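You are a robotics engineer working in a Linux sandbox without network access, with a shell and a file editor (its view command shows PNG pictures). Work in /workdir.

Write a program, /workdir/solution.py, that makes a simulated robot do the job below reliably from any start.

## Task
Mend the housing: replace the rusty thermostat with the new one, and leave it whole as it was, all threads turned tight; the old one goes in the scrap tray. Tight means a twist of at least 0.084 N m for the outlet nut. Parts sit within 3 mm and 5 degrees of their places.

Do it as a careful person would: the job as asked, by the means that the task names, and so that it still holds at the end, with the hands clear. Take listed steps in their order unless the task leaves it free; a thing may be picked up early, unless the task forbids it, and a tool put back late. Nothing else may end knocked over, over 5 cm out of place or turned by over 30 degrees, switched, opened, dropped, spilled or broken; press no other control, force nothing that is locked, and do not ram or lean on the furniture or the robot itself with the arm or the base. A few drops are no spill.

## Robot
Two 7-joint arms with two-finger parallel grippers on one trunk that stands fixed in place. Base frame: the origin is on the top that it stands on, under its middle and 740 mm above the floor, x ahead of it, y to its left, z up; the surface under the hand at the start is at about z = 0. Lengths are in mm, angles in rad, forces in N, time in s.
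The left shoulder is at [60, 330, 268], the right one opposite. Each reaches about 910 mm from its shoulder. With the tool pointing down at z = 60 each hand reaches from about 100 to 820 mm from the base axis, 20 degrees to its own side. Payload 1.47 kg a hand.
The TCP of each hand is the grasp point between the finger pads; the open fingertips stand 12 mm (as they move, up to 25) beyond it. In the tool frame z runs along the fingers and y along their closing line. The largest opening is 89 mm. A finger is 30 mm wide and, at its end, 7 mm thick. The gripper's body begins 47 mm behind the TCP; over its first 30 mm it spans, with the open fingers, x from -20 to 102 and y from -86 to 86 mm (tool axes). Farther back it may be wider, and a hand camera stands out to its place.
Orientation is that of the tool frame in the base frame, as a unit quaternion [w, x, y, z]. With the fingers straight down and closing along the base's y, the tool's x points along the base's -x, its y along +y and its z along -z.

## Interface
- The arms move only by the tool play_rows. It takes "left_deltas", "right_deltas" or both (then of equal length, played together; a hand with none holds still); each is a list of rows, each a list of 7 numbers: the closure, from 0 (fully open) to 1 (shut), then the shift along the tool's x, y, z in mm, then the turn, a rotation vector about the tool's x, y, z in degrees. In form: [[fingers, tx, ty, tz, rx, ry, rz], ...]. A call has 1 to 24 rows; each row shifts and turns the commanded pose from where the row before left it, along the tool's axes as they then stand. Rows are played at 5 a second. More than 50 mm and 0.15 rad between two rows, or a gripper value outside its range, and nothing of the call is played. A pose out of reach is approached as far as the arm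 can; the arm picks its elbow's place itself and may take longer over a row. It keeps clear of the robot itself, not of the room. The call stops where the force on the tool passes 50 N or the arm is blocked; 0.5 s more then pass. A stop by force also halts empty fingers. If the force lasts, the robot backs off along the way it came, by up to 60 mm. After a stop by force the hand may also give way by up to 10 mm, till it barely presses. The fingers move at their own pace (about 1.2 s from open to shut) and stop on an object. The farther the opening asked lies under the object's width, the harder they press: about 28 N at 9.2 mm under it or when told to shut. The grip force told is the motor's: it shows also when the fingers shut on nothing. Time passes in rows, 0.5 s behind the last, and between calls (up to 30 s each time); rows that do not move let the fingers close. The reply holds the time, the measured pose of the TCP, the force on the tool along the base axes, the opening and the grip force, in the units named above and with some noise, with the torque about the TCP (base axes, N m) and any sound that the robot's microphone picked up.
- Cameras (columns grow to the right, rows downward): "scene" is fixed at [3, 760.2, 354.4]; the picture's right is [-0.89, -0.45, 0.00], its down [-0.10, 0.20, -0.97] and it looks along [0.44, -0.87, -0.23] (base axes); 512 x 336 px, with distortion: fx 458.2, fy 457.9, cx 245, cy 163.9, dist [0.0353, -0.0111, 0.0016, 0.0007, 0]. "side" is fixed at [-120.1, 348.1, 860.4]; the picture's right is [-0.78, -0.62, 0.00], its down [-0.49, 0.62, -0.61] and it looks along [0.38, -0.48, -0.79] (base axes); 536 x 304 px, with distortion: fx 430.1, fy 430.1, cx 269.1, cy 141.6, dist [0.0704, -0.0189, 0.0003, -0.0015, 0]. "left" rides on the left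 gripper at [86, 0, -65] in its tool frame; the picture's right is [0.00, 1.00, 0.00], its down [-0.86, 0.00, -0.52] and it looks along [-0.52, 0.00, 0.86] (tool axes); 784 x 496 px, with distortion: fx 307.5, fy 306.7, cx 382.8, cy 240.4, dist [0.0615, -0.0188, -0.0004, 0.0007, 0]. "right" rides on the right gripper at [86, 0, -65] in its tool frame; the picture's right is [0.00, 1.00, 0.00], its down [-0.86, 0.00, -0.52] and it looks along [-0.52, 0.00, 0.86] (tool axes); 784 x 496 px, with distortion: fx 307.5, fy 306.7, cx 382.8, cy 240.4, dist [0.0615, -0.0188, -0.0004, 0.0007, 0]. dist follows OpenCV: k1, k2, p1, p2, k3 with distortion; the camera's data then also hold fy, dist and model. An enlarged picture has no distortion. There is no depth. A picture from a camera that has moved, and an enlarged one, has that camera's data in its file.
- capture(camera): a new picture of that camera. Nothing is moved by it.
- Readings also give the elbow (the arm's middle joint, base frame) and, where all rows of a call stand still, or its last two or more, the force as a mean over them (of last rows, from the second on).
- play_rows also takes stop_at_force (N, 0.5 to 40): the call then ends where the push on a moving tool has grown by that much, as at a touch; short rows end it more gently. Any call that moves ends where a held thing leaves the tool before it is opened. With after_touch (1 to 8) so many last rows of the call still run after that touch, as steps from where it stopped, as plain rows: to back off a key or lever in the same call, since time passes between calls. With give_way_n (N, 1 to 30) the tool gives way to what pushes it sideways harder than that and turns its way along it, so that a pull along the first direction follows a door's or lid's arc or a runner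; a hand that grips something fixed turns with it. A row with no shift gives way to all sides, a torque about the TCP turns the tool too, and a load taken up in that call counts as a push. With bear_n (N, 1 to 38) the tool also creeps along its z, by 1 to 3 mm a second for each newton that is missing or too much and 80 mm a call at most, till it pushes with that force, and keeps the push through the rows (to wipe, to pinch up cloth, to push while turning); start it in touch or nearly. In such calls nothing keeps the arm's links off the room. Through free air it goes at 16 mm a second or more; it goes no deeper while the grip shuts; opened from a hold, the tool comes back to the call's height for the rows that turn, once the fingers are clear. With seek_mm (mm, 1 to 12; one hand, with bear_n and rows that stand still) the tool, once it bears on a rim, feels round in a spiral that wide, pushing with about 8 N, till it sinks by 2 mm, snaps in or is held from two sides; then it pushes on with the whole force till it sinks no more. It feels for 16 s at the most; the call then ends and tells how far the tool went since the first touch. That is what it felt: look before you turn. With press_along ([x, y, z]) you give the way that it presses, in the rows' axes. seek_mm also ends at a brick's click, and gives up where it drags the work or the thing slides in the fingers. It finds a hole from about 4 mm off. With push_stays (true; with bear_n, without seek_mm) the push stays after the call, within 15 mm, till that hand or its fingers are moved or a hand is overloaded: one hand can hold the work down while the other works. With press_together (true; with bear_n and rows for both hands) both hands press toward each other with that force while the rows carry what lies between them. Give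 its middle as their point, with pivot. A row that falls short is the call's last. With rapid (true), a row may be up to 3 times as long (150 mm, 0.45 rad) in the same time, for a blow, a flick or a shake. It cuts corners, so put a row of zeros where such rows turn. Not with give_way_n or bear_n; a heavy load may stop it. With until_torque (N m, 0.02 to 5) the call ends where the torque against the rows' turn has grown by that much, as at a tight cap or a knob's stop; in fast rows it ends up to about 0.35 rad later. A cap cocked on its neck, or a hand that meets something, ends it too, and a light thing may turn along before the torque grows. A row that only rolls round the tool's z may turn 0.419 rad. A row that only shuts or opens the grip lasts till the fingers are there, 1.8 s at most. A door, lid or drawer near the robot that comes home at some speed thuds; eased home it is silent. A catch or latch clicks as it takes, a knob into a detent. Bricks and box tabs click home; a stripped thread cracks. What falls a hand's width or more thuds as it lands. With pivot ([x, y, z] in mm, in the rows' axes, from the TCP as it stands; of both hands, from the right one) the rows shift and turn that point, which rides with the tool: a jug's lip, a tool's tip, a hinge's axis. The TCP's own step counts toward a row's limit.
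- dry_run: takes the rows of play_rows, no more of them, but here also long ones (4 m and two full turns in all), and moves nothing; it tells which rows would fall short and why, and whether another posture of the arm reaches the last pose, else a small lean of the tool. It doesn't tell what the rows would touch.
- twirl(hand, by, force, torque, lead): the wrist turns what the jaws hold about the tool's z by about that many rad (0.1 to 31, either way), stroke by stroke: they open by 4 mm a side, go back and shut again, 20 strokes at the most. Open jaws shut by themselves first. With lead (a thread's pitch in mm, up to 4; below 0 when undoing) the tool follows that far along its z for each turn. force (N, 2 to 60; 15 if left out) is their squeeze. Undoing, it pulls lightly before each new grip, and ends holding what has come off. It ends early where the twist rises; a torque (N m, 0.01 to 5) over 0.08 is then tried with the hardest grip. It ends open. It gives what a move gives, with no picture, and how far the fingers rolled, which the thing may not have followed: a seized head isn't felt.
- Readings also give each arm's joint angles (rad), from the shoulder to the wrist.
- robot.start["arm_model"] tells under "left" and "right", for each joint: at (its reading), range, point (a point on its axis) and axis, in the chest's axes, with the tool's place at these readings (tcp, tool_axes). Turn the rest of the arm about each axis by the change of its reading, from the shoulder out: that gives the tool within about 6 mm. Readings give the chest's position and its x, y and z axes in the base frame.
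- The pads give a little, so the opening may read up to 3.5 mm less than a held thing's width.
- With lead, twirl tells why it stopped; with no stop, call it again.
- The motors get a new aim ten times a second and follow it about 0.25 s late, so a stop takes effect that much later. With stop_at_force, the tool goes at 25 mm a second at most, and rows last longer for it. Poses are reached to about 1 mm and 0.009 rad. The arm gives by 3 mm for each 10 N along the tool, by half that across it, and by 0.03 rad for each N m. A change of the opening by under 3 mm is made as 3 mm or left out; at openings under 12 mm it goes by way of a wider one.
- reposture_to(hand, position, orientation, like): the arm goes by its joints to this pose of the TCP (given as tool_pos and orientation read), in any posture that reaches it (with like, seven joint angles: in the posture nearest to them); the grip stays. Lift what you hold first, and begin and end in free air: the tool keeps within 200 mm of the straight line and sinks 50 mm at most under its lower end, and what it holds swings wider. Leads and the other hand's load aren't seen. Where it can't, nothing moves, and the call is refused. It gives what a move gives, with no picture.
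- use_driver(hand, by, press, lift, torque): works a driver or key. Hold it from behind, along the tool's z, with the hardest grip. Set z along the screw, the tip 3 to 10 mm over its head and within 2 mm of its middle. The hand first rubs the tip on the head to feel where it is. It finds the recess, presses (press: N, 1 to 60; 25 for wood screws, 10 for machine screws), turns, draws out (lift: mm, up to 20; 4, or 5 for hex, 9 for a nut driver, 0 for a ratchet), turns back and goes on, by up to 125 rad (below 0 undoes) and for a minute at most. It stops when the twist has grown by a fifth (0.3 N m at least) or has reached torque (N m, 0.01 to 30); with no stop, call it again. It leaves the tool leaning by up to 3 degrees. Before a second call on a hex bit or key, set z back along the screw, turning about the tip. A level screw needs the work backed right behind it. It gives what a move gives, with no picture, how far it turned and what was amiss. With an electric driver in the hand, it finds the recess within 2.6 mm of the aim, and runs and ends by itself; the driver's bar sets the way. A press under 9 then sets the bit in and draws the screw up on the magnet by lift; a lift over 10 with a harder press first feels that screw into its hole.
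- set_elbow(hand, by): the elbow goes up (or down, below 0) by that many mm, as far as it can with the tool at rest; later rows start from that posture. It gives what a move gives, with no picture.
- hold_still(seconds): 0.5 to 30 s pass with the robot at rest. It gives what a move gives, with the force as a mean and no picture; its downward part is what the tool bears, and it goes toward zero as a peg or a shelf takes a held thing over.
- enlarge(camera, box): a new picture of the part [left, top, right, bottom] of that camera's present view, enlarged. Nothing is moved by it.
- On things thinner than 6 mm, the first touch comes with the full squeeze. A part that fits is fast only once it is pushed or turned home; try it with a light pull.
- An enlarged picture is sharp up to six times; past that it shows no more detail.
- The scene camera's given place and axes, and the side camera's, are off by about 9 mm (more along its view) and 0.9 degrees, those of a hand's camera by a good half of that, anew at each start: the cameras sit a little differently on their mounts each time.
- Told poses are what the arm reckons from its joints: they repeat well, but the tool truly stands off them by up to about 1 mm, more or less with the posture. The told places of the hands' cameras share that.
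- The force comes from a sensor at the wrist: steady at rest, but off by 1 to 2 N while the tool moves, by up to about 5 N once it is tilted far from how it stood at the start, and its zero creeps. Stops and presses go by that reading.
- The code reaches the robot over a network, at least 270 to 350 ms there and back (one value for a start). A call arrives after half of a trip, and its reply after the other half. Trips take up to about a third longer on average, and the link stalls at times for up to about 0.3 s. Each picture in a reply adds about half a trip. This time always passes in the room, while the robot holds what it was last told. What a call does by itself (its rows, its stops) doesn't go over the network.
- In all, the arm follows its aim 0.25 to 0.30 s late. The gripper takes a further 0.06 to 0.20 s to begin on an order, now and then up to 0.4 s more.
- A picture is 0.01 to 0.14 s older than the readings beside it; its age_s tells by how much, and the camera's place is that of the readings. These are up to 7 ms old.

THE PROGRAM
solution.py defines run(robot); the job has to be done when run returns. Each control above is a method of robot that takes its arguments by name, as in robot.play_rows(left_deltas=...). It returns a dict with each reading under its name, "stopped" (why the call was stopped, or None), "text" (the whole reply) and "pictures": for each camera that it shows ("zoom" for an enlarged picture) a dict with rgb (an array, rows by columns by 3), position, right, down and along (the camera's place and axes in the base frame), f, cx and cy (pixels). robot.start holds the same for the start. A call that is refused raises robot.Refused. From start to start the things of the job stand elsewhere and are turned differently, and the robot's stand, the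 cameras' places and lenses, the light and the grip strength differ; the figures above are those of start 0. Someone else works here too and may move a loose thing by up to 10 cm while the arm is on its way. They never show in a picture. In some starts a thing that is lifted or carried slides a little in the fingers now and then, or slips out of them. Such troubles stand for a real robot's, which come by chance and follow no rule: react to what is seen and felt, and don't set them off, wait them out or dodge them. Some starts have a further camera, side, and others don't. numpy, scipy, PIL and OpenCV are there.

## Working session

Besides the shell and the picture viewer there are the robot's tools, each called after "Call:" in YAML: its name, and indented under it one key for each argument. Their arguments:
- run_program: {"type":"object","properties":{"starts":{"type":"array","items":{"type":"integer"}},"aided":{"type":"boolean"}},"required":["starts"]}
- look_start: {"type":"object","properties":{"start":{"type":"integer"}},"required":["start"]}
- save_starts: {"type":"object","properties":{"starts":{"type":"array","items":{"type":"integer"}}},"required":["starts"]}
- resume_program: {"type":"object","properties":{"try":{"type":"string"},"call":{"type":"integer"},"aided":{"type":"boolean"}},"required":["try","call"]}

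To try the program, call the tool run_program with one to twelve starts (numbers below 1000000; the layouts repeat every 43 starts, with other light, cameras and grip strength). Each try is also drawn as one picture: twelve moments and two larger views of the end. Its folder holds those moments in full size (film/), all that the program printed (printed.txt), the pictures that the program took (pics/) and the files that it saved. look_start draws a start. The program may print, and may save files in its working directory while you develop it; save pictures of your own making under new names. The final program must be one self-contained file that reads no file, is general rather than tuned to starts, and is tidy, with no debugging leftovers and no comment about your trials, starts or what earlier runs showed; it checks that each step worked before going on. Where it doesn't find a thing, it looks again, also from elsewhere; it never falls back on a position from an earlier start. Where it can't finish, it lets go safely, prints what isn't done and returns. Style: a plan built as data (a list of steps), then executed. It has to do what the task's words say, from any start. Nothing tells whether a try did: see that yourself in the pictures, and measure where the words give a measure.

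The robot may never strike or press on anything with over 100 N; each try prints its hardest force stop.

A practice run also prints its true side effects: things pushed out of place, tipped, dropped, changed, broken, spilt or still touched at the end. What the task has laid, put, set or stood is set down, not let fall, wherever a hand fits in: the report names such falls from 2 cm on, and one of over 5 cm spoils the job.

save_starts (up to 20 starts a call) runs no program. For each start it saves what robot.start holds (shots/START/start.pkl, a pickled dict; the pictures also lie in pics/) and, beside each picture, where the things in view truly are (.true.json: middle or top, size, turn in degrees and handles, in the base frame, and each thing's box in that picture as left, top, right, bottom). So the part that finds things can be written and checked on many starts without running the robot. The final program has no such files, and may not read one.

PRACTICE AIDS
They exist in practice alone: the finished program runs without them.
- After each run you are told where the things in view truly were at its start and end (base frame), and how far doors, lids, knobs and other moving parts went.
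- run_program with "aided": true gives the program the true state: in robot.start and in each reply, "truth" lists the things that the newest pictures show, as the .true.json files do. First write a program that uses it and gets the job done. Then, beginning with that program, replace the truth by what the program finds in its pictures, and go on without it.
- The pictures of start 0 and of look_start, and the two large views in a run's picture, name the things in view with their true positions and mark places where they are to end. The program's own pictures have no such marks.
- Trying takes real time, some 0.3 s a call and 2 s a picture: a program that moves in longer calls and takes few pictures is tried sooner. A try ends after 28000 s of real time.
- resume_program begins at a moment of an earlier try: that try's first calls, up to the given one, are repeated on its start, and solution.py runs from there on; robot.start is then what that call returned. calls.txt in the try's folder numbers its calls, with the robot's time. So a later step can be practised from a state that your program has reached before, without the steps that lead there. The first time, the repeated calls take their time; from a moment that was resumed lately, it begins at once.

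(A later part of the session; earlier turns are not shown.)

View /tmp/m_a.png

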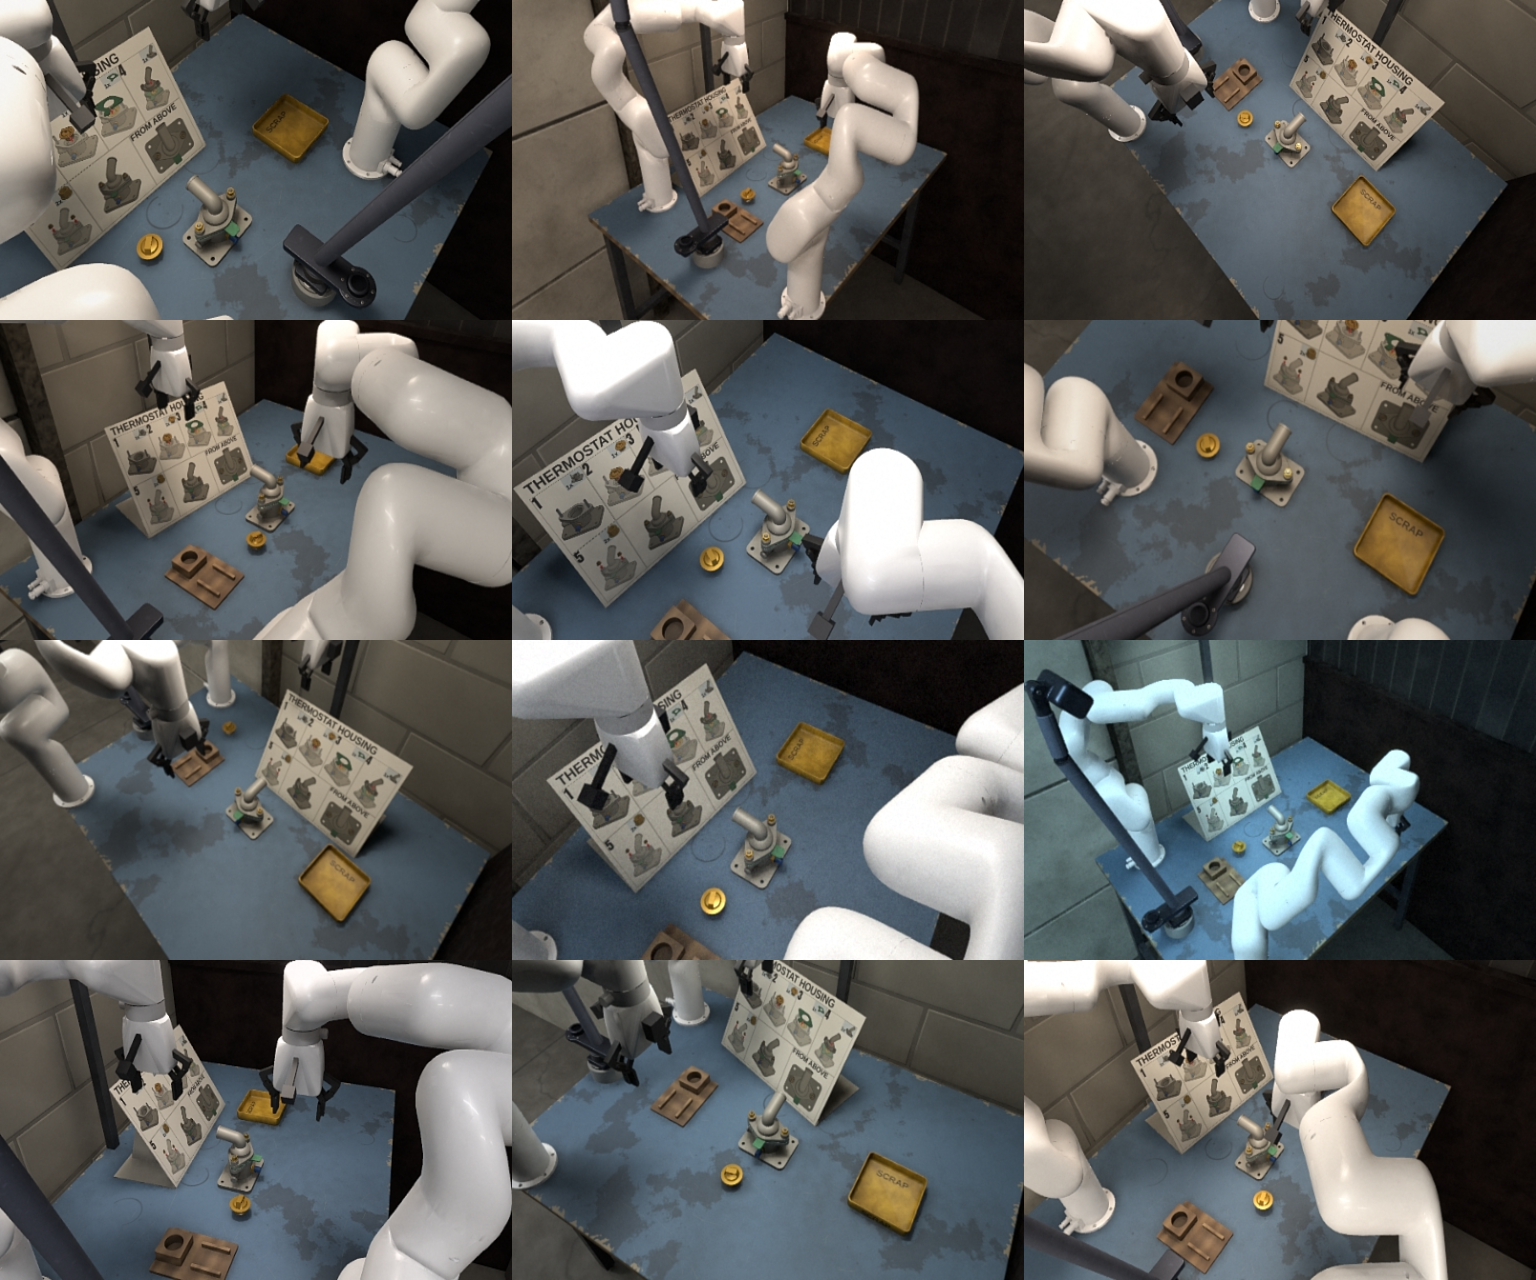

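View /tmp/m_b.png

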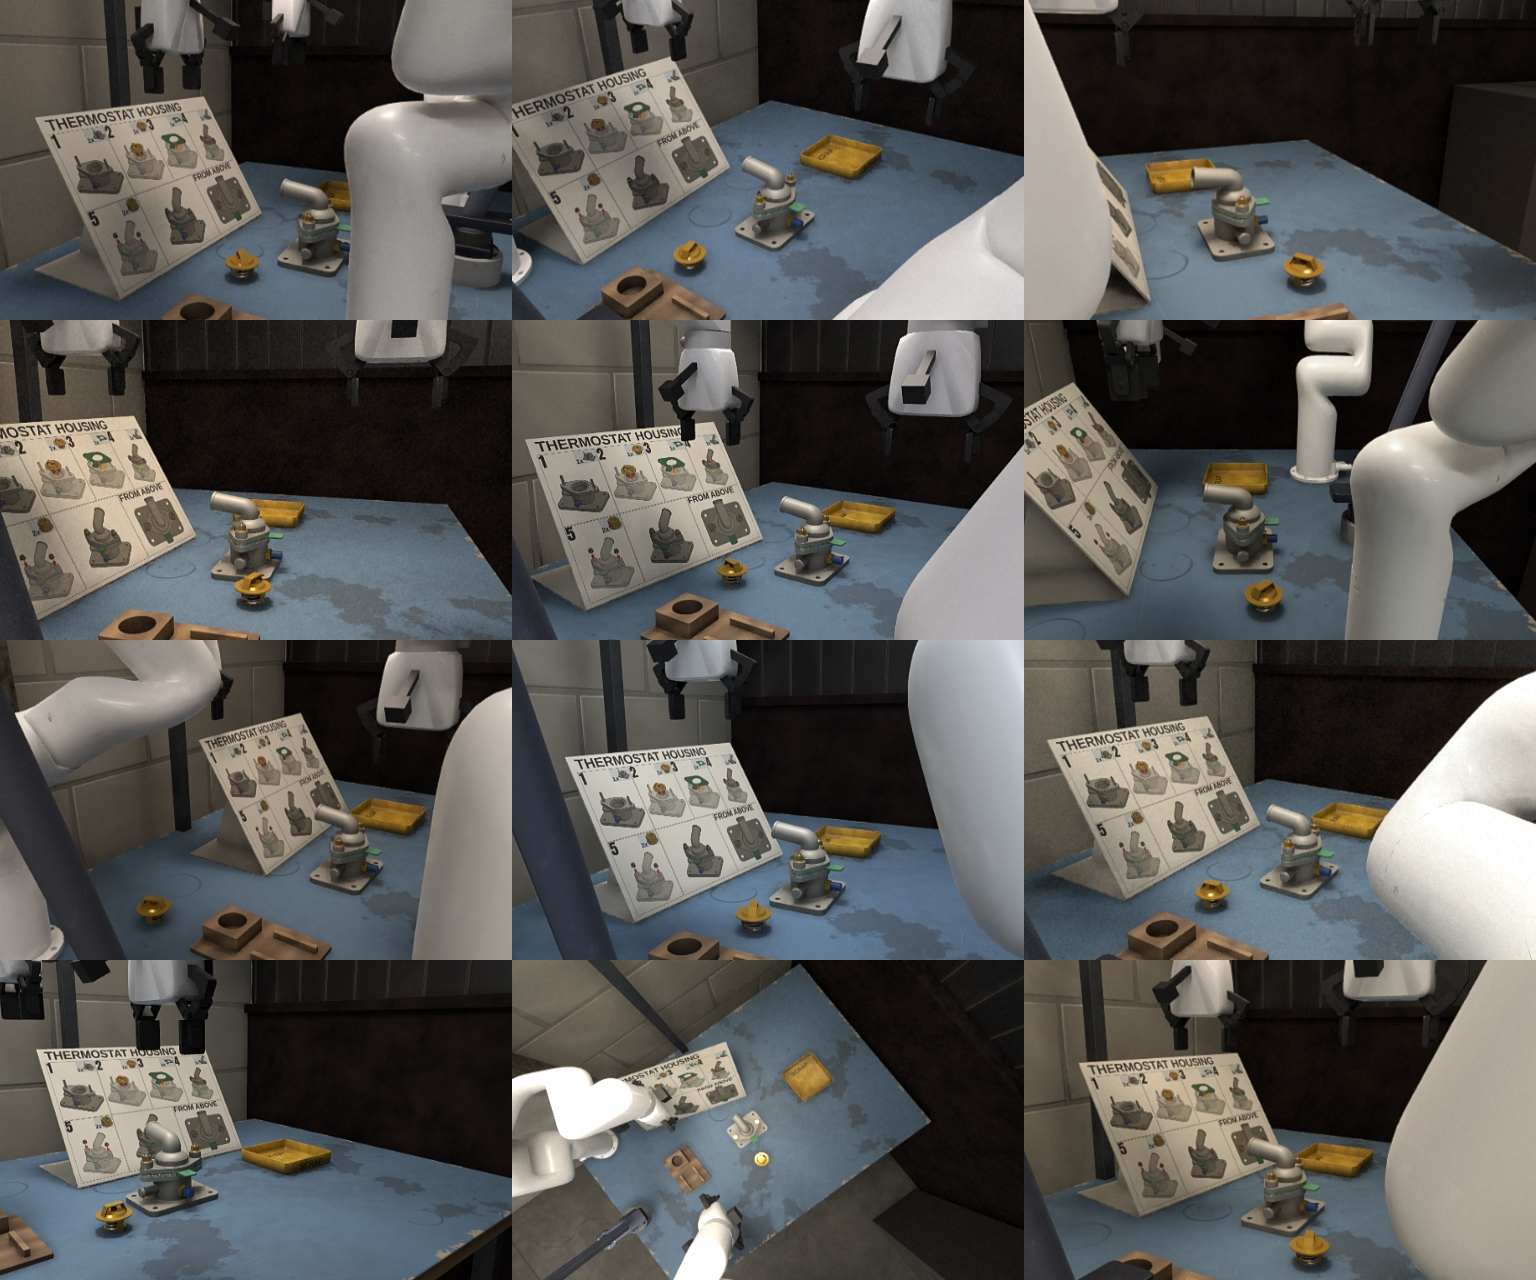

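```bash
cd /workdir; cat > lib0.py <<'E'
import numpy as np, cv2, pickle, math
from scipy.spatial.transform import Rotation as Rot
def qmat(q): return Rot.from_quat([q[1],q[2],q[3],q[0]]).as_matrix()
def matq(R):
    q=Rot.from_matrix(R).as_quat(); return [float(q[3]),float(q[0]),float(q[1]),float(q[2])]
def rz(d): return Rot.from_euler('z',d,degrees=True).as_matrix()
def ry(d): return Rot.from_euler('y',d,degrees=True).as_matrix()
def rx(d): return Rot.from_euler('x',d,degrees=True).as_matrix()
DOWN=np.diag([-1.,1.,-1.])
def down(yaw=0,pitch=0): return rz(yaw)@DOWN@ry(pitch)
class Bot:
    def __init__(s,robot):
        s.r=robot; s.st=dict(robot.start); s.cl={'left':0.,'right':0.}; s.n=0
    def up(s,rep):
        s.st.update(rep); s.last=rep; return rep
    def pose(s,h): return np.array(s.st[h+'_tool_pos'],float),qmat(s.st[h+'_orientation'])
    def rows(s,h,p,R,step=40,ang=0.13):
        p0,R0=s.pose(h); p=np.array(p,float)
        rv=Rot.from_matrix(R0.T@R).as_rotvec()
        n=max(1,int(math.ceil(max(np.linalg.norm(p-p0)/step,np.linalg.norm(rv)/ang))))
        out=[]
        for i in range(n):
            Ri=R0@Rot.from_rotvec(rv*i/n).as_matrix()
            out.append([s.cl[h],*(Ri.T@(p-p0)/n),*np.degrees(rv/n)])
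        return [[float(v) for v in r] for r in out]
    def play(s,h,rows,**k):
        for i in range(0,len(rows),24):
            rep=s.up(s.r.play_rows(**{h+'_deltas':rows[i:i+24]},**k))
            if rep['stopped']: print('STOP',rep['stopped']); break
        return rep
    def move(s,h,p,R=None,step=40,**k):
        if R is None: R=s.pose(h)[1]
        rep=s.play(h,s.rows(h,p,R,step),**k)
        p1,R1=s.pose(h)
        print('move',h,np.round(p,1),'err',np.round(p1-p,1),round(float(np.degrees(Rot.from_matrix(R1.T@R).magnitude())),2),'F',s.st[h+'_wrist_force'],'q',s.st[h+'_joint angles'],'t',s.st['time'])
        return rep
    def grip(s,h,c):
        s.cl[h]=float(c); rep=s.play(h,[[float(c),0,0,0,0,0,0]])
        print('grip',h,c,s.st[h+'_gripper_width'],s.st[h+'_grip_force']); return rep
    def shot(s,cam,name,box=None):
        rep=s.up(s.r.capture(camera=cam) if box is None else s.r.enlarge(camera=cam,box=[int(v) for v in box]))
        pic=rep['pictures'][cam if box is None else 'zoom']
        pickle.dump({'pic':pic,'st':{k:v for k,v in rep.items() if k!='pictures'}},open(name+'.pkl','wb'))
        return pic
E
cat > solution.py <<'E'
import sys; sys.path.insert(0,'/workdir')
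from lib0 import *
def run(robot):
    b=Bot(robot)
    rep=b.move('right',[365,-330,352])
    print(rep['text']); print(rep.keys(), rep['pictures'].keys())
    b.move('left',[300,187,315])
    b.move('left',[230,50,230],down(0))
    b.shot('left','a0')
    p=b.shot('left','a1',[250,50,520,320]); print({k:v for k,v in p.items() if k!='rgb'}, p['rgb'].shape)
    b.move('left',[230,50,170],down(0))
    b.shot('left','a2')
    b.move('left',[230,50,200],down(-45))
    b.shot('left','a3')
    b.move('left',[230,50,200],down(0))
    b.move('left',[230,50,200],down(90))
    b.shot('left','a4')
    b.move('left',[312,175,200],down(0))
    b.move('left',[312,175,90],down(0))
    b.shot('left','a5')
    b.move('left',[300,175,200],down(0))
    b.move('left',[290,340,150],down(0))
    b.shot('left','a6')
    print(robot.dry_run(left_deltas=[[0,0,0,0,0,0,180]]))
    print(robot.dry_run(left_deltas=[[0,0,0,0,0,0,-180]]))
E
```

```text
(no output)
```

Call:
run_program:
  starts: [0]
  aided: true

```text
start 0: the program ran to its end; ended at 28 s after 20 calls; force stops 0; side effects: none; picture: runs/003_start0/film.png
truly, at the start (base frame, mm): new thermostat middle [312.0, 175.0, 21.0], turned -51.0 degrees; outlet gasket middle [218.0, 50.0, 64.0], turned -90.0 degrees; water outlet middle [246.0, 50.0, 102.0], turned -90.0 degrees; outlet nut middle [230.0, 99.0, 90.0], turned -90.0 degrees; outlet nut middle [230.0, 1.0, 90.0], turned -90.0 degrees; scrap tray top [260.0, -270.0, 4.0], turned -90.0 degrees; thermostat leaflet middle [511.0, 109.0, 133.0], turned -94.0 degrees; thermostat housing middle [226.0, 50.0, 49.0], turned -90.0 degrees; spares board middle [240.0, 340.0, 17.0], turned -90.0 degrees; scrap tray middle [260.0, -270.0, 15.0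], turned -90.0 degrees
truly, at the end (base frame, mm): new thermostat middle [312.0, 175.0, 21.0], turned -51.0 degrees; outlet gasket middle [218.0, 50.0, 64.0], turned -90.0 degrees; water outlet middle [246.0, 50.0, 102.0], turned -90.0 degrees; outlet nut middle [230.0, 99.0, 90.0], turned -90.0 degrees; outlet nut middle [230.0, 1.0, 90.0], turned -90.0 degrees; scrap tray top [260.0, -270.0, 4.0], turned -90.0 degrees; spares board middle [240.0, 340.0, 17.0], turned -90.0 degrees; thermostat leaflet middle [511.0, 109.0, 133.0], turned -94.0 degrees; thermostat housing middle [226.0, 50.0, 49.0], turned -90.0 degrees; scrap tray middle [260.0, -270.0, 15.0], turned -90.0 degrees
'size': [122.0, 103.0, 73.0], 'yaw': -90.0, 'tilt': 0, 'foot_top_z': [65.0, 138.0]}, {'name': 'outlet nut', 'centre': [230.0, 99.0, 90.0], 'size': [13.0, 15.0, 10.0], 'yaw': -90.0, 'tilt': 0, 'foot_top_z': [85.0, 95.0]}, {'name': 'outlet nut', 'centre': [230.0, 1.0, 90.0], 'size': [13.0, 15.0, 10.0], 'yaw': -90.0, 'tilt': 0, 'foot_top_z': [85.0, 95.0]}, {'name': 'scrap tray', 'top': [260.0, -270.0, 4.0], 'size': [136.0, 136.0], 'yaw': -90.0}, {'name': 'spares board', 'centre': [240.0, 340.0, 17.0], 'size': [120.0, 170.0, 34.0], 'yaw': -90.0, 'tilt': 0, 'foot_top_z': [0.0, 34.0]}, {'name': 'thermostat leaflet', 'centre': [511.0, 109.0, 133.0], 'size': [420.0, 193.0, 265.0], 'yaw': -94.0, 'tilt': 0, 'foot_top_z': [0.0, 265.0]}, {'name': 'thermostat housing', 'centre': [226.0, 50.0, 49.0], 'size': [140.0, 108.0, 98.0], 'yaw': -90.0, 'tilt': 0, 'foot_top_z': [0.0, 99.0]}, {'name': 'scrap tray', 'centre': [260.0, -270.0, 15.0], 'size': [150.0, 150.0, 30.0], 'yaw': -90.0, 'tilt': 0, 'foot_top_z': [0.0, 30.0]}], 'pictures': {}}
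{'stopped': None, 'text': 'every row is in reach', 'every row is in reach': '', 'truth': [{'name': 'new thermostat', 'centre': [312.0, 175.0, 21.0], 'size': [54.0, 54.0, 42.0], 'yaw': -51.0, 'tilt': 0, 'foot_top_z': [0.0, 42.0]}, {'name': 'outlet gasket', 'centre': [218.0, 50.0, 64.0], 'size': [122.0, 96.0, 3.0], 'yaw': -90.0, 'tilt': 0, 'foot_top_z': [62.0, 65.0]}, {'name': 'water outlet', 'centre': [246.0, 50.0, 102.0], 'size': [122.0, 103.0, 73.0], 'yaw': -90.0, 'tilt': 0, 'foot_top_z': [65.0, 138.0]}, {'name': 'outlet nut', 'centre': [230.0, 99.0, 90.0], 'size': [13.0, 15.0, 10.0], 'yaw': -90.0, 'tilt': 0, 'foot_top_z': [85.0, 95.0]}, {'name': 'outlet nut', 'centre': [230.0, 1.0, 90.0], 'size': [13.0, 15.0, 10.0], 'yaw': -90.0, 'tilt': 0, 'foot_top_z': [85.0, 95.0]}, {'name': 'scrap tray', 'top': [260.0, -270.0, 4.0], 'size': [136.0, 136.0], 'yaw': -90.0}, {'name': 'spares board', 'centre': [240.0, 340.0, 17.0], 'size': [120.0, 170.0, 34.0], 'yaw': -90.0, 'tilt': 0, 'foot_top_z': [0.0, 34.0]}, {'name': 'thermostat leaflet', 'centre': [511.0, 109.0, 133.0], 'size': [420.0, 193.0, 265.0], 'yaw': -94.0, 'tilt': 0, 'foot_top_z': [0.0, 265.0]}, {'name': 'thermostat housing', 'centre': [226.0, 50.0, 49.0], 'size': [140.0, 108.0, 98.0], 'yaw': -90.0, 'tilt': 0, 'foot_top_z': [0.0, 99.0]}, {'name': 'scrap tray', 'centre': [260.0, -270.0, 15.0], 'size': [150.0, 150.0, 30.0], 'yaw': -90.0, 'tilt': 0, 'foot_top_z': [0.0, 30.0]}], 'pictures': {}}
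```

```bash
cd /workdir; ls -R runs/003_start0 | head -60; cut -c1-400 runs/003_start0/printed.txt; cat runs/003_start0/calls.txt | cut -c1-200; ls
```

```text
runs/003_start0:
a0.pkl
a1.pkl
a2.pkl
a3.pkl
a4.pkl
a5.pkl
a6.pkl
calls.txt
film
film.png
pics
printed.txt
solution.py

runs/003_start0/film:
00_0s.png
01_6s.png
02_6s.png
03_11s.png
04_11s.png
05_17s.png
06_17s.png
07_23s.png
08_23s.png
09_28s.png
10_28s.png
11_28s.png

runs/003_start0/pics:
000_left.json
000_left.png
000_right.json
000_right.png
000_scene.json
000_scene.png
000_side.json
000_side.png
005_left.json
005_left.png
006_zoom.json
006_zoom.png
008_left.json
008_left.png
011_left.json
011_left.png
015_left.json
015_left.png
019_left.json
019_left.png
022_left.json
022_left.png
move right [ 365 -330  352] err [ 0.5  0.  -0.1] 0.11 F [-0.1, 0.1, 0.2] q [0.85, -0.735, -0.552, 2.192, -0.358, 1.602, -2.731] t 1.9
time: 1.9
left_tool_pos: [423.1, 187.4, 314.6]
left_orientation: [0.0, 0.001, 1.0, 0.0]
left_wrist_force: [0.1, 0.1, 0.1]
left_wrist_torque: [-0.01, 0.01, 0.0]
left_gripper_width: 88.8
left_grip_force: 0.0
left_joint angles: [0.679, -0.314, -0.26, 2.1, -0.082, 1.346, -2.693]
left_elbow: [36.0, 367.0, 562.1]
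right_tool_pos: [365.5, -330.0, 351.9]
right_orientation: [0.0, 0.001, 1.0, 0.001]
right_wrist_force: [-0.1, 0.1, 0.2]
right_wrist_torque: [0.0, -0.01, -0.01]
right_gripper_width: 88.8
right_grip_force: 0.2
right_joint angles: [0.85, -0.735, -0.552, 2.192, -0.358, 1.602, -2.731]
right_elbow: [-26.9, -471.0, 514.9]
right joints allow a turn about the tool's z of: [6.283, -1.396]
chest position: [-0.1, -0.1, 268.1]
chest axes: [[1.0, -0.0001, 0.0], [0.0001, 1.0, 0.0], [0.0, 0.0, 1.0]]
dict_keys(['stopped', 'text', 'time', 'left_tool_pos', 'left_orientation', 'left_wrist_force', 'left_wrist_torque', 'left_gripper_width', 'left_grip_force', 'left_joint angles', 'left_elbow', 'right_tool_pos', 'right_orientation', 'right_wrist_force', 'right_wrist_torque', 'right_gripper_width', 'right_grip_force', 'right_joint angles', 'right_elbow', "right joints allow a turn about the tool's z 
move left [300 187 315] err [-0.4 -0.4 -0.2] 0.11 F [-0.4, 0.1, -0.5] q [0.7, -0.696, -0.112, 2.386, -0.073, 1.449, -2.52] t 3.8
move left [230  50 230] err [ 0.   0.2 -0.3] 0.11 F [0.0, 0.0, -0.1] q [0.841, -0.496, 0.164, 2.496, 0.084, 1.14, -2.194] t 5.8
{'position': array([144.3,  50.3, 293.8]), 'right': array([ 0.0012,  1.    , -0.0025]), 'down': array([8.553e-01, 3.000e-04, 5.183e-01]), 'along': array([ 0.5183, -0.0027, -0.8553]), 'f': 578.4, 'cx': 388.1, 'cy': 351.7, 'age_s': 0.035} (501, 784, 3)
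move left [230  50 170] err [-0.1 -0.4  1.5] 0.16 F [-0.4, 0.2, 0.1] q [0.845, -0.422, 0.176, 2.615, 0.087, 0.946, -2.189] t 8.1
move left [230  50 200] err [ 0.   0.8 -0.2] 0.12 F [-0.3, 0.1, -0.1] q [0.988, -0.464, 0.033, 2.567, 0.017, 1.037, -2.92] t 10.9
move left [230  50 200] err [ 0.4  0.1 -0.7] 0.46 F [-0.4, -0.1, -0.2] q [0.846, -0.464, 0.164, 2.562, 0.084, 1.038, -2.183] t 13.7
move left [230  50 200] err [ 1.1 -0.3  0.7] 0.0 F [-0.1, 0.3, -0.3] q [0.534, -0.51, 0.449, 2.553, 0.244, 1.066, -0.757] t 17.2
move left [312 175 200] err [-0.2 -0.1 -0.9] 0.47 F [-0.8, -0.2, 0.1] q [0.71, -0.59, -0.148, 2.653, -0.089, 1.077, -2.519] t 21.2
move left [312 175  90] err [-0.1 -0.1 -0.1] 0.36 F [-0.5, -0.2, -0.2] q [0.714, -0.353, -0.18, 2.834, -0.103, 0.656, -2.508] t 22.7
move left [300 175 200] err [-0.5  0.1 -0.3] 0.43 F [-0.3, -0.2, -0.2] q [0.7, -0.642, -0.112, 2.686, -0.079, 1.089, -2.499] t 24.6
move left [290 340 150] err [-0.5 -0.6  0.3] 0.36 F [-0.2, 0.0, -0.3] q [0.393, -0.89, -0.447, 2.913, -0.384, 1.107, -2.859] t 26.5
{'stopped': None, 'text': 'left hand would fall short: row 1 (row 1: joint 2, 7 at its end (1 is at the shoulder); short by 1.0 mm and 2.077 rad; another posture of the arm reaches the last pose)', 'left hand would fall short': 'row 1 (row 1: joint 2, 7 at its end (1 is at the shoulder); short by 1.0 mm and 2.077 rad; another posture of the arm reaches the last pose)', 'truth': [{'name': 'new ther
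{'stopped': None, 'text': 'every row is in reach', 'every row is in reach': '', 'truth': [{'name': 'new thermostat', 'centre': [312.0, 175.0, 21.0], 'size': [54.0, 54.0, 42.0], 'yaw': -51.0, 'tilt': 0, 'foot_top_z': [0.0, 42.0]}, {'name': 'outlet gasket', 'centre': [218.0, 50.0, 64.0], 'size': [122.0, 96.0, 3.0], 'yaw': -90.0, 'tilt': 0, 'foot_top_z': [62.0, 65.0]}, {'name': 'water outlet', 'centr
1 1.9 s play_rows
2 3.8 s play_rows
3 5.8 s play_rows
4 6.1 s capture
5 6.6 s enlarge
6 8.1 s play_rows
7 8.4 s capture
8 10.9 s play_rows
9 11.2 s capture
10 13.7 s play_rows
11 17.2 s play_rows
12 17.5 s capture
13 21.2 s play_rows
14 22.7 s play_rows
15 23.0 s capture
16 24.6 s play_rows
17 26.5 s play_rows
18 26.9 s capture
19 27.4 s dry_run
20 27.7 s dry_run
__pycache__
lib0.py
pics
runs
shots
solution.py
start0
summ.py
```

View /workdir/runs/003_start0/pics/008_left.png

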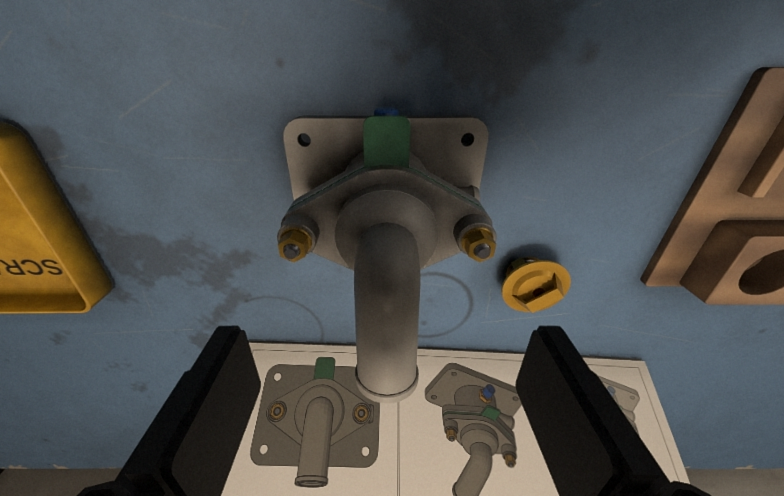

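View /workdir/runs/003_start0/pics/006_zoom.png

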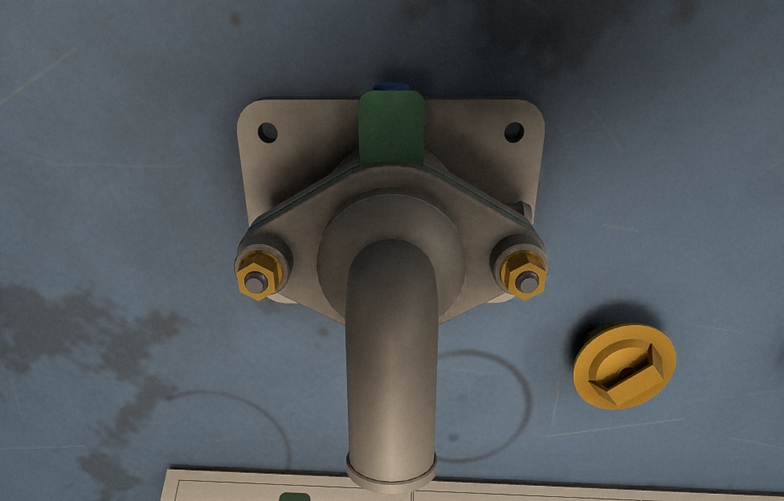

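View /workdir/runs/003_start0/pics/015_left.png

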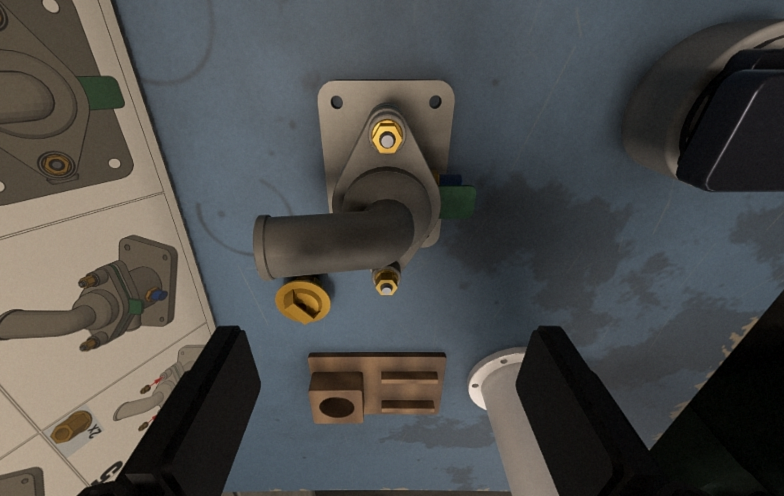

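View /workdir/runs/003_start0/pics/019_left.png

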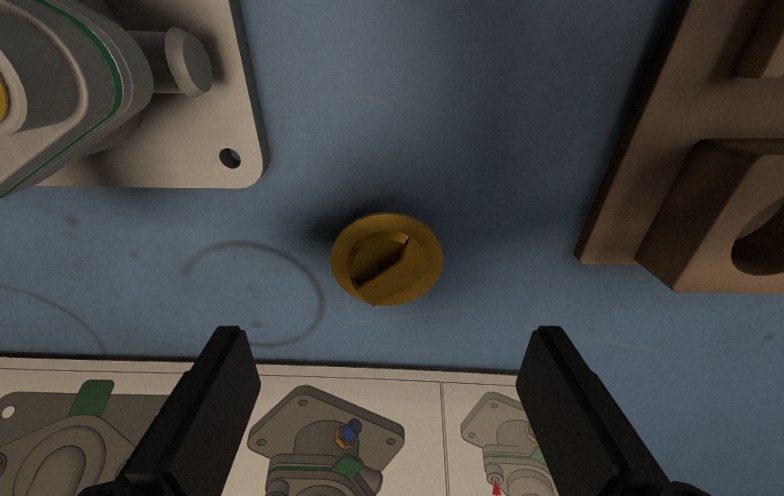

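View /workdir/runs/003_start0/pics/022_left.png

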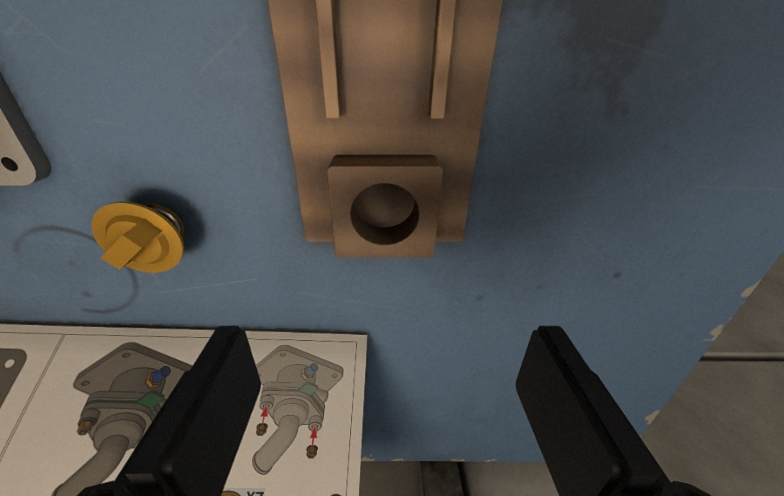

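```bash
cd /workdir; cat >> lib0.py <<'E'
def proj(pic,P):
    P=np.atleast_2d(np.array(P,float))-pic['position']
    x=P@pic['right']/(P@pic['along']); y=P@pic['down']/(P@pic['along'])
    if 'dist' in pic:
        k1,k2,p1,p2,k3=pic['dist']; r=x*x+y*y; g=1+k1*r+k2*r*r+k3*r**3
        x,y=x*g+2*p1*x*y+p2*(r+2*x*x), y*g+p1*(r+2*y*y)+2*p2*x*y
    return np.c_[pic['f']*x+pic['cx'],pic.get('fy',pic['f'])*y+pic['cy']]
def campic(b,h):
    p,R=b.pose(h); s=b.r.start['pictures'][h]
    p0=np.array(b.r.start[h+'_tool_pos']); R0=qmat(b.r.start[h+'_orientation']); M=R@R0.T
    d=dict(s); d['position']=p+M@(s['position']-p0)
    for k in ('right','down','along'): d[k]=M@s[k]
    return d
def zoom(b,h,P,half,name):
    pic=campic(b,h) if h in('left','right') else b.r.start['pictures'][h]
    u,v=proj(pic,P)[0]; w=half*pic['f']/((np.array(P)-pic['position'])@pic['along'])
    H,W=pic['rgb'].shape[:2]
    return b.shot(h,name,[max(0,u-w),max(0,v-w*H/W),min(W,u+w),min(H,v+w*H/W)])
E
cat > solution.py <<'E'
import sys; sys.path.insert(0,'/workdir')
from lib0 import *
def run(robot):
    b=Bot(robot)
    for c in [0.1,0.3,0.5,0.6,0.7,0.8,0.85,0.9,0.95,1.0,0.9,0.8,0.5,0]:
        b.grip('right',c)
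    b.move('left',[300,330,315])
    b.move('right',[300,-200,250],down(90))
    b.move('right',[230,-100,110],down(90,-50))
    b.shot('right','b0')
    zoom(b,'right',[235,50,75],110,'b1')
    zoom(b,'right',[230,1,85],35,'b2')
    zoom(b,'right',[312,175,21],45,'b3')
    b.move('right',[300,-200,200],down(90,0))
    b.move('right',[330,-130,200],down(135,0))
    b.move('right',[330,-130,200],down(90,0))
    b.move('right',[380,-250,100],down(90,0))
    for c in [0,0.2,0.4,0.6,0.8,1.0]:
        b.grip('right',c)
        b.move('right',[380,-250,35],down(90,0))
        b.move('right',[380,-250,5],down(90,0),step=2,stop_at_force=4)
        print(b.last['text'])
        b.up(robot.hold_still(seconds=0.6)); print(b.pose('right')[0],b.st['right_wrist_force'],b.st['right_gripper_width'])
        b.move('right',[380,-250,40],down(90,0))
E
```

```text
(no output)
```

Call:
run_program:
  starts: [0]

```text
start 0: the program ran to its end; ended at 75 s after 55 calls; force stops 0; side effects: none; picture: runs/004_start0/film.png
truly, at the start (base frame, mm): new thermostat middle [312.0, 175.0, 21.0], turned -51.0 degrees; outlet gasket middle [218.0, 50.0, 64.0], turned -90.0 degrees; water outlet middle [246.0, 50.0, 102.0], turned -90.0 degrees; outlet nut middle [230.0, 99.0, 90.0], turned -90.0 degrees; outlet nut middle [230.0, 1.0, 90.0], turned -90.0 degrees; scrap tray top [260.0, -270.0, 4.0], turned -90.0 degrees; thermostat leaflet middle [511.0, 109.0, 133.0], turned -94.0 degrees; thermostat housing middle [226.0, 50.0, 49.0], turned -90.0 degrees; spares board middle [240.0, 340.0, 17.0], turned -90.0 degrees; scrap tray middle [260.0, -270.0, 15.0], turned -90.0 degrees
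truly, at the end (base frame, mm): new thermostat middle [312.0, 175.0, 21.0], turned -51.0 degrees; outlet gasket middle [218.0, 50.0, 64.0], turned -90.0 degrees; water outlet middle [246.0, 50.0, 102.0], turned -90.0 degrees; outlet nut middle [230.0, 99.0, 90.0], turned -90.0 degrees; outlet nut middle [230.0, 1.0, 90.0], turned -90.0 degrees; scrap tray top [260.0, -270.0, 4.0], turned -90.0 degrees; scrap tray middle [260.0, -270.0, 15.0], turned -90.0 degrees; spares board middle [240.0, 340.0, 17.0], turned -90.0 degrees; thermostat housing middle [226.0, 50.0, 49.0], turned -90.0 degrees; thermostat leaflet middle [511.0, 109.0, 133.0], turned -94.0 degrees
, [0.0, 1.0, -0.0003], [-0.0002, 0.0003, 1.0]]
hardest press of base, trunk or arm so far: 97 N
stops so far: 20
stopped in row 3 (right hand): the arm was blocked (forearm on something outside); the commanded pose is now the measured one
[ 346.1 -172.5  217.4] [0.2, -0.9, 0.3] 17.2
STOP stopped in row 2 (right hand): the arm was blocked (forearm on something outside); the commanded pose is now the measured one
move right [ 380 -250   40] err [-32.4  77.  175.3] 25.02 F [0.1, -0.8, 0.2] q [1.826, -0.853, -0.915, 2.468, -0.862, 1.515, -3.044] t 67.8
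grip right 1.0 0.0 21.0
STOP stopped in row 2 (right hand): the arm was blocked (forearm on something outside); the commanded pose is now the measured one
move right [ 380 -250   35] err [-30.7  76.4 178.6] 24.9 F [-0.3, -0.7, 0.2] q [1.829, -0.853, -0.918, 2.473, -0.878, 1.515, -3.046] t 70.4
STOP stopped in row 6 (right hand): the arm was blocked (forearm on something outside); the commanded pose is now the measured one
move right [ 380 -250    5] err [-31.4  78.  203.1] 24.03 F [0.0, -1.0, 0.3] q [1.833, -0.852, -0.927, 2.487, -0.89, 1.497, -3.058] t 72.3
time: 72.3
left_tool_pos: [300.4, 329.7, 314.8]
left_orientation: [0.0, 0.001, 1.0, 0.0]
left_wrist_force: [-0.3, 0.1, -0.2]
left_wrist_torque: [-0.01, -0.05, 0.01]
left_gripper_width: 88.8
left_grip_force: 0.0
left_joint angles: [0.525, -0.899, -0.323, 2.452, -0.251, 1.562, -2.822]
left_elbow: [-103.1, 444.0, 488.9]
right_tool_pos: [348.6, -172.0, 208.1]
right_orientation: [0.002, -0.583, 0.801, -0.14]
right_wrist_force: [0.0, -1.0, 0.3]
right_wrist_torque: [0.17, 0.02, 0.02]
right_gripper_width: 0.0
right_grip_force: 20.7
right_joint angles: [1.833, -0.852, -0.927, 2.487, -0.89, 1.497, -3.058]
right_elbow: [152.1, -511.8, 484.9]
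right joints allow a turn about the tool's z of: [6.283, -0.175]
the right forearm leant on something, up to 52 N
chest position: [-0.1, -0.1, 268.1]
chest axes: [[1.0, -0.0002, 0.0001], [0.0002, 1.0, -0.0002], [-0.0001, 0.0002, 1.0]]
hardest press of base, trunk or arm so far: 97 N
stops so far: 23
stopped in row 6 (right hand): the arm was blocked (forearm on something outside); the commanded pose is now the measured one
[ 348.6 -171.9  208.1] [0.1, -1.0, 0.2] 0.0
STOP stopped in row 2 (right hand): the arm was blocked (forearm on something outside); the commanded pose is now the measured one
move right [ 380 -250   40] err [-29.8  75.8 165.7] 24.36 F [0.1, -1.1, 0.4] q [1.838, -0.85, -0.935, 2.491, -0.904, 1.503, -3.058] t 74.9
```

```bash
cd /workdir; grep -E "^(move|grip|STOP)" runs/004_start0/printed.txt | head -36 | cut -c1-220; ls runs/004_start0/pics
```

```text
grip right 0.1 80.0 0.1
grip right 0.3 62.0 0.0
grip right 0.5 43.9 0.0
grip right 0.6 36.0 0.2
grip right 0.7 26.8 0.0
grip right 0.8 17.9 0.0
grip right 0.85 12.7 0.0
grip right 0.9 8.1 0.1
grip right 0.95 3.6 0.1
grip right 1.0 0.0 22.7
grip right 0.9 10.0 0.2
grip right 0.8 17.9 0.0
grip right 0.5 44.9 0.1
grip right 0 88.4 0.0
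move left [300 330 315] err [-0.4  0.  -0.2] 0.26 F [-0.1, -0.1, 0.1] q [0.524, -0.904, -0.323, 2.454, -0.251, 1.562, -2.822] t 22.4
STOP stopped in row 9 (right hand): the arm was blocked (forearm on something outside); the commanded pose is now the measured one
move right [ 300 -200  250] err [29.4 36.3 42.9] 38.56 F [0.0, -0.4, 0.1] q [1.442, -0.744, -0.648, 2.339, -0.426, 1.452, -3.049] t 25.8
STOP stopped in row 2 (right hand): the arm was blocked (forearm on something outside); the commanded pose is now the measured one
move right [ 230 -100  110] err [ 97.6 -48.5 175.4] 60.29 F [0.0, 0.2, 0.3] q [1.484, -0.754, -0.665, 2.367, -0.442, 1.398, -3.033] t 27.8
STOP stopped in row 2 (right hand): the arm was blocked (forearm on something outside); the commanded pose is now the measured one
move right [ 300 -200  200] err [26.8 58.7 78.7] 33.68 F [-0.1, -0.4, -0.2] q [1.548, -0.764, -0.702, 2.375, -0.476, 1.388, -3.046] t 32.2
STOP stopped in row 3 (right hand): the arm was blocked (forearm on something outside); the commanded pose is now the measured one
move right [ 330 -130  200] err [ -2.6 -10.6  71.5] 71.1 F [-0.1, 0.1, 0.4] q [1.719, -0.873, -0.805, 2.375, -0.595, 1.449, -3.063] t 33.6
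STOP stopped in row 2 (right hand): the arm was blocked (forearm on something outside); the commanded pose is now the measured one
move right [ 330 -130  200] err [ -2.2 -11.7  69.1] 25.93 F [0.4, -0.1, 0.2] q [1.724, -0.873, -0.81, 2.377, -0.606, 1.454, -3.061] t 34.7
STOP stopped in row 2 (right hand): the arm was blocked (forearm on something outside); the commanded pose is now the measured one
move right [ 380 -250  100] err [-50.8 105.6 166.8] 25.87 F [-0.1, 0.0, 0.3] q [1.728, -0.873, -0.813, 2.381, -0.618, 1.461, -3.058] t 35.8
grip right 0 88.4 0.1
STOP stopped in row 2 (right hand): the arm was blocked (forearm on something outside); the commanded pose is now the measured one
move right [ 380 -250   35] err [-49.5 103.4 227.9] 25.77 F [-0.1, -0.4, 0.3] q [1.735, -0.871, -0.82, 2.386, -0.637, 1.466, -3.054] t 38.0
STOP stopped in row 2 (right hand): the arm was blocked (forearm on something outside); the commanded pose is now the measured one
move right [ 380 -250    5] err [-48.6 101.2 255.5] 26.14 F [-0.4, -0.2, 0.2] q [1.74, -0.871, -0.826, 2.388, -0.648, 1.473, -3.044] t 39.2
STOP stopped in row 2 (right hand): the arm was blocked (forearm on something outside); the commanded pose is now the measured one
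move right [ 380 -250   40] err [-47.7 100.  213.7] 24.93 F [0.0, -0.5, 0.1] q [1.744, -0.869, -0.831, 2.407, -0.674, 1.466, -3.056] t 41.9
grip right 0.2 71.2 0.1
STOP stopped in row 2 (right hand): the arm was blocked (forearm on something outside); the commanded pose is now the measured one
000_left.json
000_left.png
000_right.json
000_right.png
000_scene.json
000_scene.png
000_side.json
000_side.png
023_right.json
023_right.png
024_zoom.json
024_zoom.png
025_zoom.json
025_zoom.png
026_zoom.json
026_zoom.png
```

View /workdir/runs/004_start0/film.png

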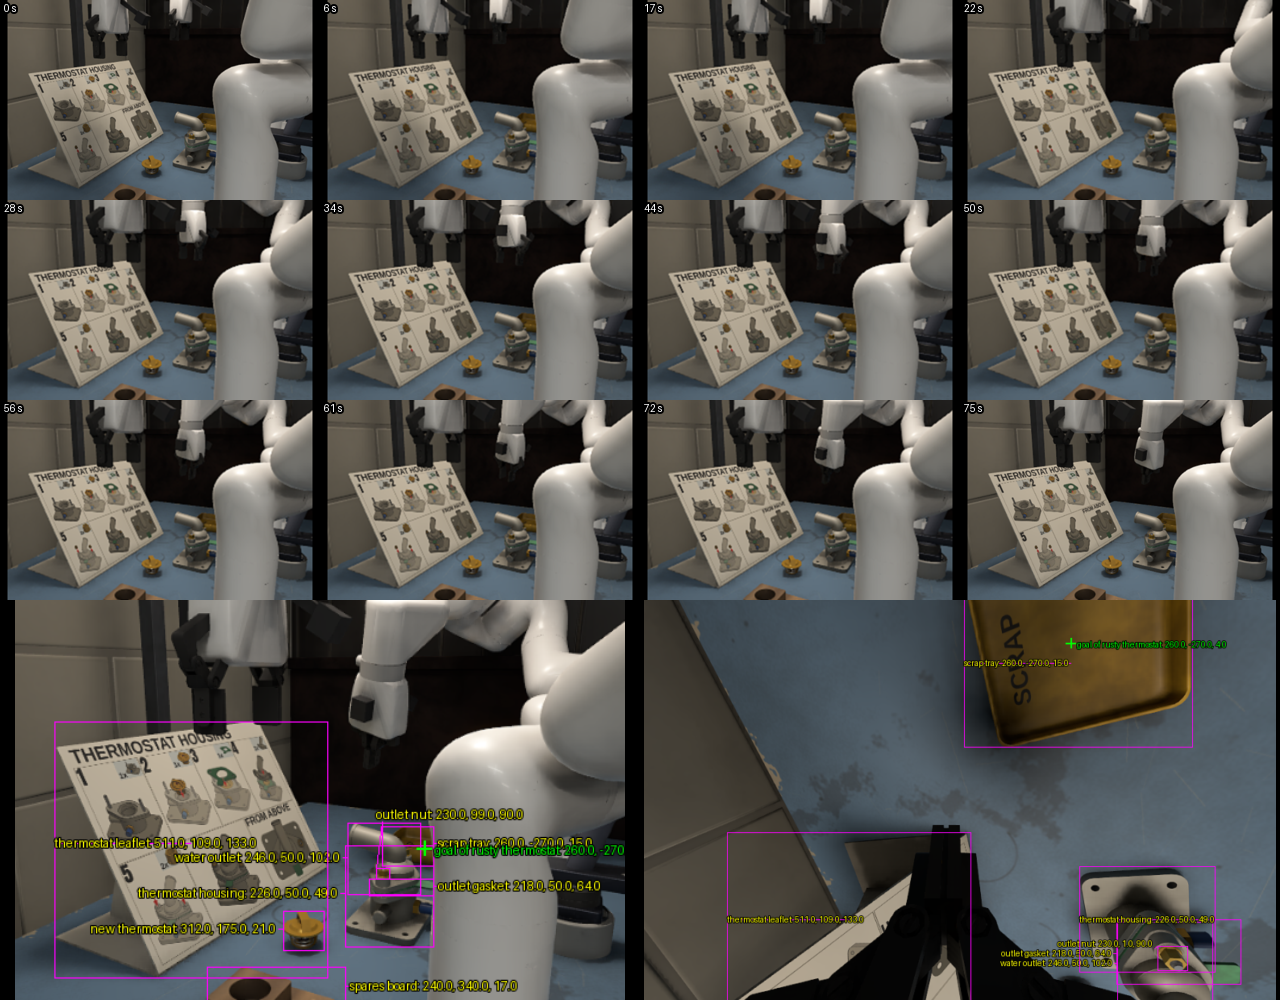

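```bash
cd /workdir; cat > tools.py <<'E'
import numpy as np, cv2, pickle, json
from lib0 import *
def ray(pic,uv):
    uv=np.atleast_2d(np.array(uv,float))
    K=np.array([[pic['f'],0,pic['cx']],[0,pic.get('fy',pic['f']),pic['cy']],[0,0,1]])
    xy=cv2.undistortPoints(uv[:,None,:],K,np.array(pic.get('dist',[0]*5),float))[:,0]
    return xy[:,:1]*pic['right']+xy[:,1:]*pic['down']+pic['along']
def onz(pic,uv,z=0):
    d=ray(pic,uv); return pic['position']+d*((z-pic['position'][2])/d[:,2:])
def start(s): return pickle.load(open(f'/workdir/shots/{s}/start.pkl','rb'))
def ortho(pic,x0,x1,y0,y1,z,res):
    xs=np.arange(x0,x1,res); ys=np.arange(y1,y0,-res); X,Y=np.meshgrid(xs,ys)
    P=np.c_[X.ravel(),Y.ravel(),np.full(X.size,z)]
    uv=proj(pic,P).astype(np.float32); d=(P-pic['position']); 
    bad=(d@pic['along'])<0.5*np.linalg.norm(d,axis=1); uv[bad]=-10
    return cv2.remap(pic['rgb'],uv[:,0].reshape(X.shape),uv[:,1].reshape(X.shape),cv2.INTER_LINEAR)
def save(name,rgb): cv2.imwrite(name,rgb[...,::-1])
E
python3 -c "
from tools import *
ims=[]
for s,c in [(16,'scene'),(16,'side'),(12,'side'),(1,'side')]:
    im=ortho(start(s)['pictures'][c],-200,1300,-700,800,0,2.5).copy()
    for x in range(-200,1300,100): cv2.line(im,(int((x+200)/2.5),0),(int((x+200)/2.5),600),(255,0,0) if x%500==0 else (90,90,90),1)
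    for y in range(-700,800,100): cv2.line(im,(0,int((800-y)/2.5)),(600,int((800-y)/2.5)),(255,0,0) if y%500==0 else (90,90,90),1)
    ims.append(im)
save('/tmp/o.png',np.vstack([np.hstack(ims[:2]),np.hstack(ims[2:])]))
"
```

```text
(no output)
```

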